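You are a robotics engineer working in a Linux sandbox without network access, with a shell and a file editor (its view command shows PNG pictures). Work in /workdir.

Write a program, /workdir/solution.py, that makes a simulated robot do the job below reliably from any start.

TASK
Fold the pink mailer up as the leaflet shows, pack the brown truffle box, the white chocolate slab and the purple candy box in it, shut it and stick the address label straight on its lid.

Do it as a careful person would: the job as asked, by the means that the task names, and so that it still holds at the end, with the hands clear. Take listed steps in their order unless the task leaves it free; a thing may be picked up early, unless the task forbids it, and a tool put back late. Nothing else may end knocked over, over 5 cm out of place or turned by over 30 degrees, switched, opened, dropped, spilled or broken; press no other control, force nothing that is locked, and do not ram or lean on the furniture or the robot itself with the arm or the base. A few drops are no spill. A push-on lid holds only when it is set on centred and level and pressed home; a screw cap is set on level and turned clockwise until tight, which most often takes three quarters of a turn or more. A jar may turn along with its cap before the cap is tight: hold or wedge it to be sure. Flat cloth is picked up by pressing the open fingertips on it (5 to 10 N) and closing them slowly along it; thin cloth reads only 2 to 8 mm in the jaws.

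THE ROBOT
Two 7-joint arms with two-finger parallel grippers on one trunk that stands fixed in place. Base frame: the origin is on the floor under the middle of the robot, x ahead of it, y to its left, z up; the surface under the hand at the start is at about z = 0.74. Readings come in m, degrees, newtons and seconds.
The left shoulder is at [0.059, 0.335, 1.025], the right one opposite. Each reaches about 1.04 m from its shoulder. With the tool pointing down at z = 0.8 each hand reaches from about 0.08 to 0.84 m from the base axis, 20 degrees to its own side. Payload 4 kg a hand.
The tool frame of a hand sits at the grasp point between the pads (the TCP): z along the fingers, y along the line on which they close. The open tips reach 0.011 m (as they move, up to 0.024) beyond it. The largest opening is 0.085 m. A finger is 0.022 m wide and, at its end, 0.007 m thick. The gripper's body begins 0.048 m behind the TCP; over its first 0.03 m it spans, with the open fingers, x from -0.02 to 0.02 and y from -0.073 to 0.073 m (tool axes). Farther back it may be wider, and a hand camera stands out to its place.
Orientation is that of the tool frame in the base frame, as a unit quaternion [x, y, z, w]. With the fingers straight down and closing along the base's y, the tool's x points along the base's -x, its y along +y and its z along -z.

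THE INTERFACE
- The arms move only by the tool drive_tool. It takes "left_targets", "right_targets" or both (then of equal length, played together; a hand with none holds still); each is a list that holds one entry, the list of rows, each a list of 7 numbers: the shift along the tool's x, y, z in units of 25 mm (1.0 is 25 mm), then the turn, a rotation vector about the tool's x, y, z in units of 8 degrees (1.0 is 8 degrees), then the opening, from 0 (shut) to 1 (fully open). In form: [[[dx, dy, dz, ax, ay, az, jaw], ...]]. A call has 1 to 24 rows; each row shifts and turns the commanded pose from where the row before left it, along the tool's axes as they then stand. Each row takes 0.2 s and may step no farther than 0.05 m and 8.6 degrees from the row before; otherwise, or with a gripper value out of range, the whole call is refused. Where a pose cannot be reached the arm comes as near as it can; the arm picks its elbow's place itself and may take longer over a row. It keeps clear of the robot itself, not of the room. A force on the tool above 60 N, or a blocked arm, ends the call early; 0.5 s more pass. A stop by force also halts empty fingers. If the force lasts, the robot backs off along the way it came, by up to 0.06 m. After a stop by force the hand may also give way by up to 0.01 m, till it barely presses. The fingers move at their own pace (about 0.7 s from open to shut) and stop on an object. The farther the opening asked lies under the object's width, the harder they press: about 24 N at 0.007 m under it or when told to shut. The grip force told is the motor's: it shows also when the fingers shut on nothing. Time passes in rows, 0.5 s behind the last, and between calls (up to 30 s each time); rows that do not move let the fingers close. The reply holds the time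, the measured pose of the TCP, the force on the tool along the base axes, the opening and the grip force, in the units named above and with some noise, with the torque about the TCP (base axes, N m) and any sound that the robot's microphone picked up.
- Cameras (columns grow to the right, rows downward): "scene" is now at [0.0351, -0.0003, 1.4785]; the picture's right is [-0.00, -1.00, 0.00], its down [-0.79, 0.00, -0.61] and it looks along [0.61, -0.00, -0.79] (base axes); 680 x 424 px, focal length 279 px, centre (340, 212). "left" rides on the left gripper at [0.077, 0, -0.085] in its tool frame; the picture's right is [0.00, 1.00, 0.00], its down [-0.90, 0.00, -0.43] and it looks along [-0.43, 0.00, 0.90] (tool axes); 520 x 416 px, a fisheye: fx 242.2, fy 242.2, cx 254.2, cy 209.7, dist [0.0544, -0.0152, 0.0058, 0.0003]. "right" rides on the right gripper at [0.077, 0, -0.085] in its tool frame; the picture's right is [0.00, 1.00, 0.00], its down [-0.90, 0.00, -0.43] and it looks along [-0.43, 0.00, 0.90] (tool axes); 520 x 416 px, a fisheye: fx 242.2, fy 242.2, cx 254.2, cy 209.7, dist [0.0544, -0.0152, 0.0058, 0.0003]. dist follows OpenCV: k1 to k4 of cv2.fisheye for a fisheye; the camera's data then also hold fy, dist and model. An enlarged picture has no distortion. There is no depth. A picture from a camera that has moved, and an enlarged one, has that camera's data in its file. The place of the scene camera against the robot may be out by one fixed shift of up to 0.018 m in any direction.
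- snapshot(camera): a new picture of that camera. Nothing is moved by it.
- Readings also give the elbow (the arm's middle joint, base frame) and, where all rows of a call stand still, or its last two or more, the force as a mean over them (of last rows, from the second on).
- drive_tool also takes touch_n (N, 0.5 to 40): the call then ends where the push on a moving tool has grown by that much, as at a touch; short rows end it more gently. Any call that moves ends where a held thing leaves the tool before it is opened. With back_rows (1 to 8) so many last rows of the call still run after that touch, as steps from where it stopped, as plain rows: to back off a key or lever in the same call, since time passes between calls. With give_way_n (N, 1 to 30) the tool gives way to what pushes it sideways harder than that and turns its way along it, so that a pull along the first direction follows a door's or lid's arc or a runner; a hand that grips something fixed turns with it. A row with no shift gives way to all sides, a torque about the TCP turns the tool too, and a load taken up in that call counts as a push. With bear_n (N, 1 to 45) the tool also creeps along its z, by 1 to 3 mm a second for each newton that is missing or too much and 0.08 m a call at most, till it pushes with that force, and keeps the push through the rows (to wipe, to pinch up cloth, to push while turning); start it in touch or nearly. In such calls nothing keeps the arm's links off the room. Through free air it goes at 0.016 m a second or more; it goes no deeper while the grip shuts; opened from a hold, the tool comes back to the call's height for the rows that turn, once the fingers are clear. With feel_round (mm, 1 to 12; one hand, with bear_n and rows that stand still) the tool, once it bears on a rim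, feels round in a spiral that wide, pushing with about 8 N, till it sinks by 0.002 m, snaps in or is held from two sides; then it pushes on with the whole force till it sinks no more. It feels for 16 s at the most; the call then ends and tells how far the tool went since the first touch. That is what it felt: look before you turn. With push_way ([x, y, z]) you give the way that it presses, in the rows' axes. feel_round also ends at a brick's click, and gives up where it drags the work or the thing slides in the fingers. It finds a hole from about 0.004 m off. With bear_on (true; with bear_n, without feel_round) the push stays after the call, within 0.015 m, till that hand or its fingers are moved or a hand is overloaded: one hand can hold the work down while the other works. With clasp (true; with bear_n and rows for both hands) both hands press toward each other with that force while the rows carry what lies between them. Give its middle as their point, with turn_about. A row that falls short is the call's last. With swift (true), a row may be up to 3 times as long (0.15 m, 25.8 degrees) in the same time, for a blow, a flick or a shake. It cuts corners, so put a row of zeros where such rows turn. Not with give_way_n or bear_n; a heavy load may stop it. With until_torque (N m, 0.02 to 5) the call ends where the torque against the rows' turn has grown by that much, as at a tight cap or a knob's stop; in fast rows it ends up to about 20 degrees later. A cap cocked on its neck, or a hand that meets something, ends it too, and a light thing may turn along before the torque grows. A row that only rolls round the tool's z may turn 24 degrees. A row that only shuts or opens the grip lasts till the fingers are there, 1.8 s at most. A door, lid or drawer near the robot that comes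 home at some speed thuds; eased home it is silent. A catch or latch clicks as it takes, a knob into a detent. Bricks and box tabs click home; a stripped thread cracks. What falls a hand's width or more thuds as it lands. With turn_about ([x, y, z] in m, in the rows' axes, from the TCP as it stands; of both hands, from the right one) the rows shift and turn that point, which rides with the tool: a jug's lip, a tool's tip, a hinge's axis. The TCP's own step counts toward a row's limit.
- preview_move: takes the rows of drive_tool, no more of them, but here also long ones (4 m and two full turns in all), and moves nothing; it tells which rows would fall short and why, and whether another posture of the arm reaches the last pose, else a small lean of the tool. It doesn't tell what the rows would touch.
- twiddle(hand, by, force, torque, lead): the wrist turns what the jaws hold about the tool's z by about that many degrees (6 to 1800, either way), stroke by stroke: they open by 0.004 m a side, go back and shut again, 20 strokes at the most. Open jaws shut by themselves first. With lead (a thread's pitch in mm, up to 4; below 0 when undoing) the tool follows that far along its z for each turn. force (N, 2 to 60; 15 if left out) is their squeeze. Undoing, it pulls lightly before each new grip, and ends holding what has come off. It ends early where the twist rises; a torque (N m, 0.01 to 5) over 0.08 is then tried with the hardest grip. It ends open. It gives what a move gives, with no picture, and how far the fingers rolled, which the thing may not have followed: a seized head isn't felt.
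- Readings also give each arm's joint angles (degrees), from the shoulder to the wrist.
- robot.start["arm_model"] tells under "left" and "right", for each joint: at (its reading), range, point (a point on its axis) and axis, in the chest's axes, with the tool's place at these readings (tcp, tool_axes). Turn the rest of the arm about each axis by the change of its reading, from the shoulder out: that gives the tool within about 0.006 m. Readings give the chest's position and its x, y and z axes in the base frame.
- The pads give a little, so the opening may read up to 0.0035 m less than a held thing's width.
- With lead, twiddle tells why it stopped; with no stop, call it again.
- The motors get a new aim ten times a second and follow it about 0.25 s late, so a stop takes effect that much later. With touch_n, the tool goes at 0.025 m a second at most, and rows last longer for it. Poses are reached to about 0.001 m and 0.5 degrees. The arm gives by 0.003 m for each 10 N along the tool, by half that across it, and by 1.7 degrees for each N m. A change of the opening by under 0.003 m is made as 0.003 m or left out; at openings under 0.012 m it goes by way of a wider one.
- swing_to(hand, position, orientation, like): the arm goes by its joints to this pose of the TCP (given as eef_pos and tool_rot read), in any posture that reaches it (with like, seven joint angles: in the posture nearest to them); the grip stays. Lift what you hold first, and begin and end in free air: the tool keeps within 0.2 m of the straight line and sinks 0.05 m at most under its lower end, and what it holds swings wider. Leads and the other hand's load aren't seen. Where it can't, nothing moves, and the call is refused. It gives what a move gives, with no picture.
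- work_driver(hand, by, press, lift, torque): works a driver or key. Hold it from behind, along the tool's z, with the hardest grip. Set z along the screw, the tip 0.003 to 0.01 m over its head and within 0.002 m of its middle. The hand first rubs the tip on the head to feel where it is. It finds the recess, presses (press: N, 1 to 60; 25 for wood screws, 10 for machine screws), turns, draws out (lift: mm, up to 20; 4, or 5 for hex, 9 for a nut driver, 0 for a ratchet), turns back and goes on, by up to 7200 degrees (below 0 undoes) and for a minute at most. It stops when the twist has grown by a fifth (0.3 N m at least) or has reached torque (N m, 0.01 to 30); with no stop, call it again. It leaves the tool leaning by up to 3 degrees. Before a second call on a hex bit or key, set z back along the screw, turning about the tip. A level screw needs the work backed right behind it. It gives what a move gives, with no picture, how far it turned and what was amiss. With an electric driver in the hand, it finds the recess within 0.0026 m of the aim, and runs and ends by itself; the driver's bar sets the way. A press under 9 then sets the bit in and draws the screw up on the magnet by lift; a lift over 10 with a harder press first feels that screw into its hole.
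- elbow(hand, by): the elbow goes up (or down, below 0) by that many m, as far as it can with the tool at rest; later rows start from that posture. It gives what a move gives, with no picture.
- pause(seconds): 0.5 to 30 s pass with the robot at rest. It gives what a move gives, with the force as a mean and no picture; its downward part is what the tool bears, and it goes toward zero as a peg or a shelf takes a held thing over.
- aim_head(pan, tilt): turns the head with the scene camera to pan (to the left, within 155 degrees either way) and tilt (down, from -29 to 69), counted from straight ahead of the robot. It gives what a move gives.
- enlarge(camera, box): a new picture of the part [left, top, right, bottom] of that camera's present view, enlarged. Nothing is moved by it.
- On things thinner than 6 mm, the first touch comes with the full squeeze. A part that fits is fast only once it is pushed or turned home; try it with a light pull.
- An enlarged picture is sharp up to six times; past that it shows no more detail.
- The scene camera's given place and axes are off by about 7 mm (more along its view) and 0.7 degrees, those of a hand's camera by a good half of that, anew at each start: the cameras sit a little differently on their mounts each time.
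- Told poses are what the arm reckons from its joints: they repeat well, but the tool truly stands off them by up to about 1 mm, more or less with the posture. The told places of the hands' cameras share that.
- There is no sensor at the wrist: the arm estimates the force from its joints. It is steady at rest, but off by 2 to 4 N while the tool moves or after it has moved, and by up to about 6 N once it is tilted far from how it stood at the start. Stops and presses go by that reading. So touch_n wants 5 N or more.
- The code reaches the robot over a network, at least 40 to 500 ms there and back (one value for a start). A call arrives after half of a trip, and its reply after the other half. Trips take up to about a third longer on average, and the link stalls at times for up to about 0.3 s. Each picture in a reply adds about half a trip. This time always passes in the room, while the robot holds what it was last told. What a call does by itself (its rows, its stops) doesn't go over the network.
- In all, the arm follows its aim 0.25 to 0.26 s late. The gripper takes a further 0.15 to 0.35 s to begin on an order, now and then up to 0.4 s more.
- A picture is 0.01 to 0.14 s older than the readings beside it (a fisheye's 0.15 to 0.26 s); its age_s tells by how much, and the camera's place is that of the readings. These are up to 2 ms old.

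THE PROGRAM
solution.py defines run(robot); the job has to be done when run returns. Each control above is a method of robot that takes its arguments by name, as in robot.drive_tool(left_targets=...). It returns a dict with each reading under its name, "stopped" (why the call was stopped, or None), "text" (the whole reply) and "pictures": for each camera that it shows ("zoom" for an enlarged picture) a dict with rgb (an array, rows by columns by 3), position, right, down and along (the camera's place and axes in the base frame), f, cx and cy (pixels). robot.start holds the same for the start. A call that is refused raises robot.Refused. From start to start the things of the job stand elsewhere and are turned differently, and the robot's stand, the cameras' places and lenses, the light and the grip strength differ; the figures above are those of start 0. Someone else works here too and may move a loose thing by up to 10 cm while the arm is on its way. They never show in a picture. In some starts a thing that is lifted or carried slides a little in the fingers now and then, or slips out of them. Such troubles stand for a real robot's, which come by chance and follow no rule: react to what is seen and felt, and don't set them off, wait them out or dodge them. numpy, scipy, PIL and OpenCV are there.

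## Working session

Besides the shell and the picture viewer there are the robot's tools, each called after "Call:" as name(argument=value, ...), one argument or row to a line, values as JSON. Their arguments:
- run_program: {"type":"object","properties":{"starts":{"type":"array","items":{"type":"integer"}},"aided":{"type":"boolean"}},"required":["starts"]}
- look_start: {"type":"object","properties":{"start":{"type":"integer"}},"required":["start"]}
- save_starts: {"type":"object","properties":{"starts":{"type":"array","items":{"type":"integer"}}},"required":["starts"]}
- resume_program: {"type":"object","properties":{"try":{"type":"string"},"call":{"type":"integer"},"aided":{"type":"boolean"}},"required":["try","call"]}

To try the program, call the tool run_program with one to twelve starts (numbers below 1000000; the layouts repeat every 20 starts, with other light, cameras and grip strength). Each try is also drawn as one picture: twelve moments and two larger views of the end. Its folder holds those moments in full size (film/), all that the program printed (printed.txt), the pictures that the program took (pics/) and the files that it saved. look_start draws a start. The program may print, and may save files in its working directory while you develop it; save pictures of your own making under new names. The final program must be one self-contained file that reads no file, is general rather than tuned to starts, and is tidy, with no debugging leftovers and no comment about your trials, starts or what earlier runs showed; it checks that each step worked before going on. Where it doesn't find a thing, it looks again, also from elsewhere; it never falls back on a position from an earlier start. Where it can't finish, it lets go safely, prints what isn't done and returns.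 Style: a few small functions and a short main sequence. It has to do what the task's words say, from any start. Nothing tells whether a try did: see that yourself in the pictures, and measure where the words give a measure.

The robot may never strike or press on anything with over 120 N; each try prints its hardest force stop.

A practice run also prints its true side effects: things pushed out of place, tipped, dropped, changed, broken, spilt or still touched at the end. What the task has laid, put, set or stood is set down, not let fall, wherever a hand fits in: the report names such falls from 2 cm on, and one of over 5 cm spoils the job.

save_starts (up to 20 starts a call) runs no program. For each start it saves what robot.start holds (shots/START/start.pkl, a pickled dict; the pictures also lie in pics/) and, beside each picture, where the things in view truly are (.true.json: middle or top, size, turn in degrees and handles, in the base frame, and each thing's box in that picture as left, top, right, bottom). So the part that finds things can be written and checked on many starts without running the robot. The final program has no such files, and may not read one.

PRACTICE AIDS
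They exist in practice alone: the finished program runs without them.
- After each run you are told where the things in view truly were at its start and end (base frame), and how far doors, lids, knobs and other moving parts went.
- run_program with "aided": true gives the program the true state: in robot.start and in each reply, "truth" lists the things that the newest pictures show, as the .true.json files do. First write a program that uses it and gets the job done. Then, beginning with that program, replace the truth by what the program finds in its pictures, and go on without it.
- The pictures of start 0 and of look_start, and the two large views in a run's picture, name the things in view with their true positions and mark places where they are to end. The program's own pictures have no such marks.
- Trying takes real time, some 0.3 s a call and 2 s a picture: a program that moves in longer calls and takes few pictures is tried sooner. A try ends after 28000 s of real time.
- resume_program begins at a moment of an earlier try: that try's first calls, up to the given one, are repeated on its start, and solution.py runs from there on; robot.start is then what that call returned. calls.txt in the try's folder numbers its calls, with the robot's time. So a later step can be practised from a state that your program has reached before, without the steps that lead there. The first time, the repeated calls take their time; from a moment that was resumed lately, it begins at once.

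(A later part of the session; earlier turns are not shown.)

View /workdir/pics/s.png

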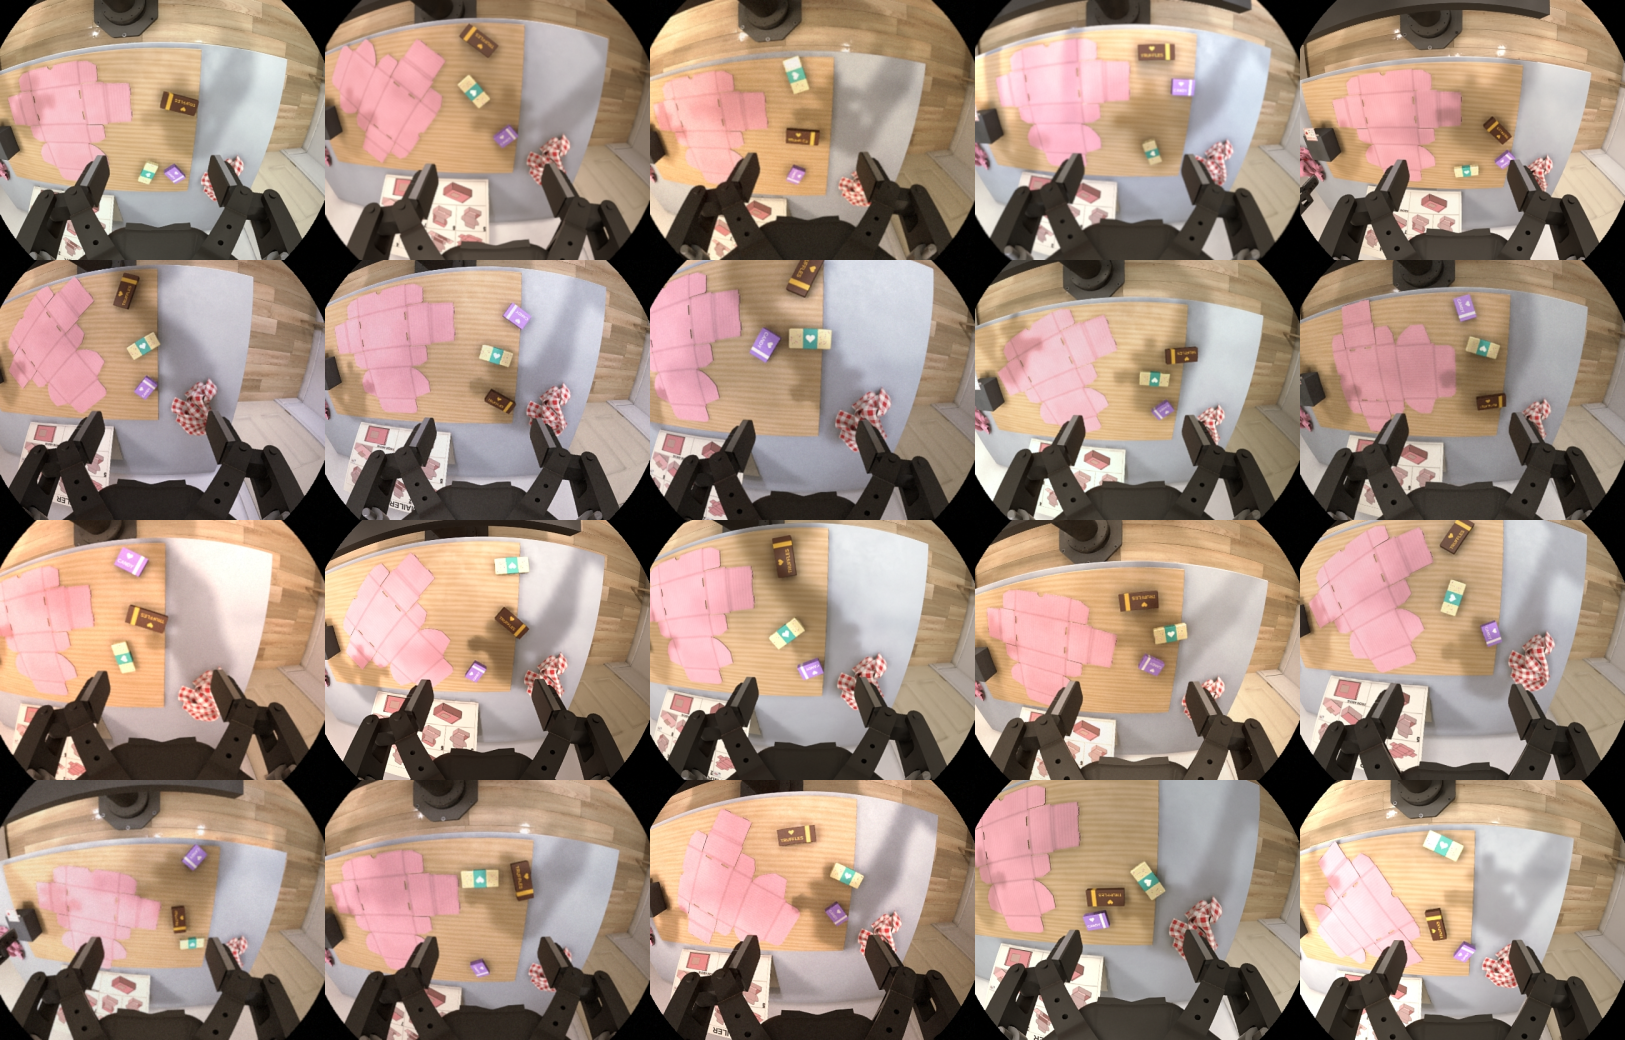

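```bash
cd /workdir && ls && wc -l src/*.py dev/*.py
```

```text
dev
lg.sh
mk.sh
pics
runs
shots
solution.py
src
start0
   191 src/a_motion.py
     9 src/a_see.py
   385 src/b_fold.py
    69 src/c_pack.py
   100 src/d_shut.py
     9 src/e_label.py
     7 dev/aim.py
   390 dev/b_fold_H.py
    92 dev/base.py
    86 dev/dbg.py
    12 dev/e.py
    27 dev/e1.py
    27 dev/e2.py
     9 dev/e3.py
    14 dev/e4.py
    18 dev/e5.py
    12 dev/e6.py
    38 dev/e7.py
    38 dev/e7_ok.py
    50 dev/e_sides.py
    34 dev/e_walls.py
   137 dev/f_walls.py
   162 dev/fake.py
    25 dev/geo.py
    25 dev/kin.py
    18 dev/layouts.py
    15 dev/sheet.py
    19 dev/vis.py
  2018 total
```

```bash
cd /workdir && cat src/a_motion.py src/a_see.py
```

```text
import re

import cv2
import numpy as np
from scipy.spatial.transform import Rotation

HANDS = ("left", "right")
DOWN = np.diag([-1.0, 1.0, -1.0])
TIP = 0.024                                   # shut fingertips beyond the TCP
OPEN = 0.085
SIDE = {"left": 1, "right": -1}
POSTURE = [-10, 25, -40, 85, 15, 80, 55]      # elbow up and out, wrist far from its stops
LOWEST_ROLL = {"left": -40.0, "right": -320.0}  # each wrist rolls through one turn from here


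class Failed(Exception):
    """A step did not work and cannot be mended."""


def vec(*a):
    return np.array(a, float)


def unit(deg):
    return vec(np.cos(np.radians(deg)), np.sin(np.radians(deg)), 0)


def turn(axis, deg):
    return Rotation.from_rotvec(np.radians(deg) * np.asarray(axis, float)).as_matrix()


def rz(deg):
    return turn((0, 0, 1), deg)


def wrap(deg, period=360):
    return (deg + period / 2) % period - period / 2


def other(hand):
    return HANDS[hand == "left"]


def attitude(roll, lean=0.0, toward=0.0):
    """Tool pointing down, rolled about the vertical, its wrist then leant toward an azimuth."""
    return turn(unit(toward + 90), lean) @ rz(roll) @ DOWN


def split_attitude(hand, R):
    """The lean (rotation vector) and the roll of an attitude, in degrees."""
    axis = np.cross((0, 0, 1), -R[:, 2])
    lean = axis / (np.linalg.norm(axis) + 1e-12) * np.degrees(np.arccos(np.clip(-R[2, 2], -1, 1)))
    flat = turn(lean, -1) @ R @ DOWN
    low = LOWEST_ROLL[hand]
    return lean, (np.degrees(np.arctan2(flat[1, 0], flat[0, 0])) - low) % 360 + low


def finger_reach(width):
    """How far the fingertips reach beyond the TCP at an opening."""
    return float(np.interp(width, [0, .02, .034, .05, .065, .075, .085],
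                           [.024, .0238, .023, .0208, .0176, .0147, .011]))


def shoulder(hand):
    return vec(0.059, 0.335 * SIDE[hand], 1.025)


def strain(hand, wrist, near=0.29, far=0.69):
    """How far a wrist is from the span of distances to its shoulder in which the arm moves freely."""
    reach = np.linalg.norm(wrist - shoulder(hand))
    return max(near - reach, 0, reach - far)


def wrist_at(pose):
    return pose[0] - 0.334 * pose[1][:, 2]


def viewing(hand, point, roll, distance):
    """An easy pose from which a hand's camera sees a point at a distance, clear of the open fingers."""
    x, y, _ = shoulder(hand) - point
    attitudes = [attitude(roll, lean, np.degrees(np.arctan2(y, x))) for lean in sorted(range(-20, 41, 4), key=abs)]
    poses = [(point - R @ (distance * vec(-0.225, 0, 0.974) + (0.077, 0, -0.109)), R, OPEN) for R in attitudes]
    return min(poses, key=lambda pose: strain(hand, wrist_at(pose), 0.47, 0.68))


class Frame:
    """A level frame on the board; it turns poses given in it into base-frame poses."""

    def __init__(self, origin, yaw):
        self.origin, self.yaw, self.R = np.array(origin, float), yaw, rz(yaw)

    def point(self, *p):
        return self.origin + self.R @ vec(*p)

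    def local(self, p):
        return (np.asarray(p) - self.origin) @ self.R

    def pose(self, p, R, width=None, spot=(0, 0, TIP)):
        """The pose that puts a spot of the tool (its shut tip, by default) at p."""
        R = self.R @ R
        return self.point(*p) + R @ (vec(0, 0, TIP) - spot), R, width


class Arms:
    """Moves the hands through poses (tip point, attitude, opening) and keeps the readings."""

    def __init__(self, robot):
        self.robot, self.read, self.aim, self.clicks = robot, {}, {}, 0
        self.note(robot.pause(seconds=0.5))
        for hand in HANDS:
            self.aim[hand] = (self.tip(hand), self.rot(hand), min(OPEN, self.width(hand)))

    def note(self, reply):
        self.read.update(reply)
        self.clicks += reply["text"].count("click")
        return reply

    def rot(self, hand):
        return Rotation.from_quat(self.read[hand + "_tool_rot"]).as_matrix()

    def tip(self, hand):
        return self.read[hand + "_eef_pos"] + TIP * self.rot(hand)[:, 2]

    def width(self, hand):
        return self.read[hand + "_gripper_width"]

    def force(self, hand):
        return vec(*self.read[hand + "_contact_force"])

    def steps(self, hand, way, step, swing):
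        out, (p, R, width) = [], self.aim[hand]
        for goal in way:
            p1, R1, width = (new if new is not None else old for new, old in zip(goal, (p, R, width)))
            (lean, roll), (lean1, roll1) = split_attitude(hand, R), split_attitude(hand, R1)
            angle = np.hypot(np.linalg.norm(lean1 - lean), roll1 - roll)
            n = int(np.ceil(max(np.linalg.norm(p1 - p) / step, angle / swing, 1) - 1e-6))
            for t in np.arange(1, n + 1) / n:
                out.append((p + t * (p1 - p),
                            turn(lean + t * (lean1 - lean), 1) @ rz(roll + t * (roll1 - roll)) @ DOWN, width))
            p, R = p1, R1
        return out

    def rows(self, hand, steps):
        out = []
        for p1, R1, width in steps:
            p, R, _ = self.aim[hand]
            shift = R.T @ (p1 - TIP * R1[:, 2] - p + TIP * R[:, 2]) / 0.025
            spin = Rotation.from_matrix(R.T @ R1).as_rotvec(degrees=True) / 8
            out.append([float(x) for x in (*shift, *spin, width / OPEN)])
            self.aim[hand] = (p1, R1, width)
        return out

    def move(self, ways, step=0.04, carrying=False, **options):
        """Plays a list of poses for each hand named; tells whether they all ran to their end."""
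        swing = 20 if options.get("swift") else 7.5
        plans = {hand: self.steps(hand, way, step, swing) for hand, way in ways.items()}
        count = max(map(len, plans.values()))
        plans = {hand: plan + plan[-1:] * (count - len(plan)) for hand, plan in plans.items()}
        for first in range(0, count, 24):
            targets = {hand + "_targets": [self.rows(hand, plan[first:first + 24])] for hand, plan in plans.items()}
            reply = self.note(self.robot.drive_tool(**targets, **options))
            halted = [h for h in HANDS if reply["stopped"] or h + " hand out of reach" in reply["text"]]
            for hand in halted:
                self.aim[hand] = (self.tip(hand), self.rot(hand), self.aim[hand][2])
            if "left the tool" in (reply["stopped"] or "") and not carrying:
                row = first + int(re.search(r"row (\d+)", reply["stopped"]).group(1)) - 1
                return self.move({hand: plan[row:] for hand, plan in plans.items()}, step, **options)
            if halted:
                return False
        return True

    def go(self, hand, *way, **options):
        return self.move({hand: way}, **options)

    def settle(self, hand, pose):
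        """Swings a hand to a pose, its arm into the posture from which all later poses can be reached."""
        p, R, _ = pose
        self.note(self.robot.swing_to(hand=hand, position=(p - TIP * R[:, 2]).tolist(),
                                      orientation=Rotation.from_matrix(R).as_quat().tolist(), like=POSTURE))
        self.aim[hand] = (self.tip(hand), self.rot(hand), self.aim[hand][2])

    def grip(self, hand, width):
        self.go(hand, (None, None, width))
        return self.width(hand)

    def shifted(self, hand, by, width=None):
        return self.aim[hand][0] + by, None, width

    def backed(self, hand, by, width=None):
        """The present pose, drawn back along the fingers."""
        return self.shifted(hand, -by * self.aim[hand][1][:, 2], width)


def project(pic, points):
    """Pixels of base-frame points in a hand camera's fisheye picture."""
    x, y, z = np.moveaxis((np.asarray(points) - pic["position"]) @ np.stack([pic["right"], pic["down"], pic["along"]], 1), -1, 0)
    radius = np.hypot(x, y) + 1e-12
    angle = np.arctan2(radius, z)
    scale = angle * np.polyval([*pic["dist"][::-1], 1], angle ** 2) / radius
    return np.stack([pic["cx"] + pic["f"] * scale * x, pic["cy"] + pic["fy"] * scale * y], -1)
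```

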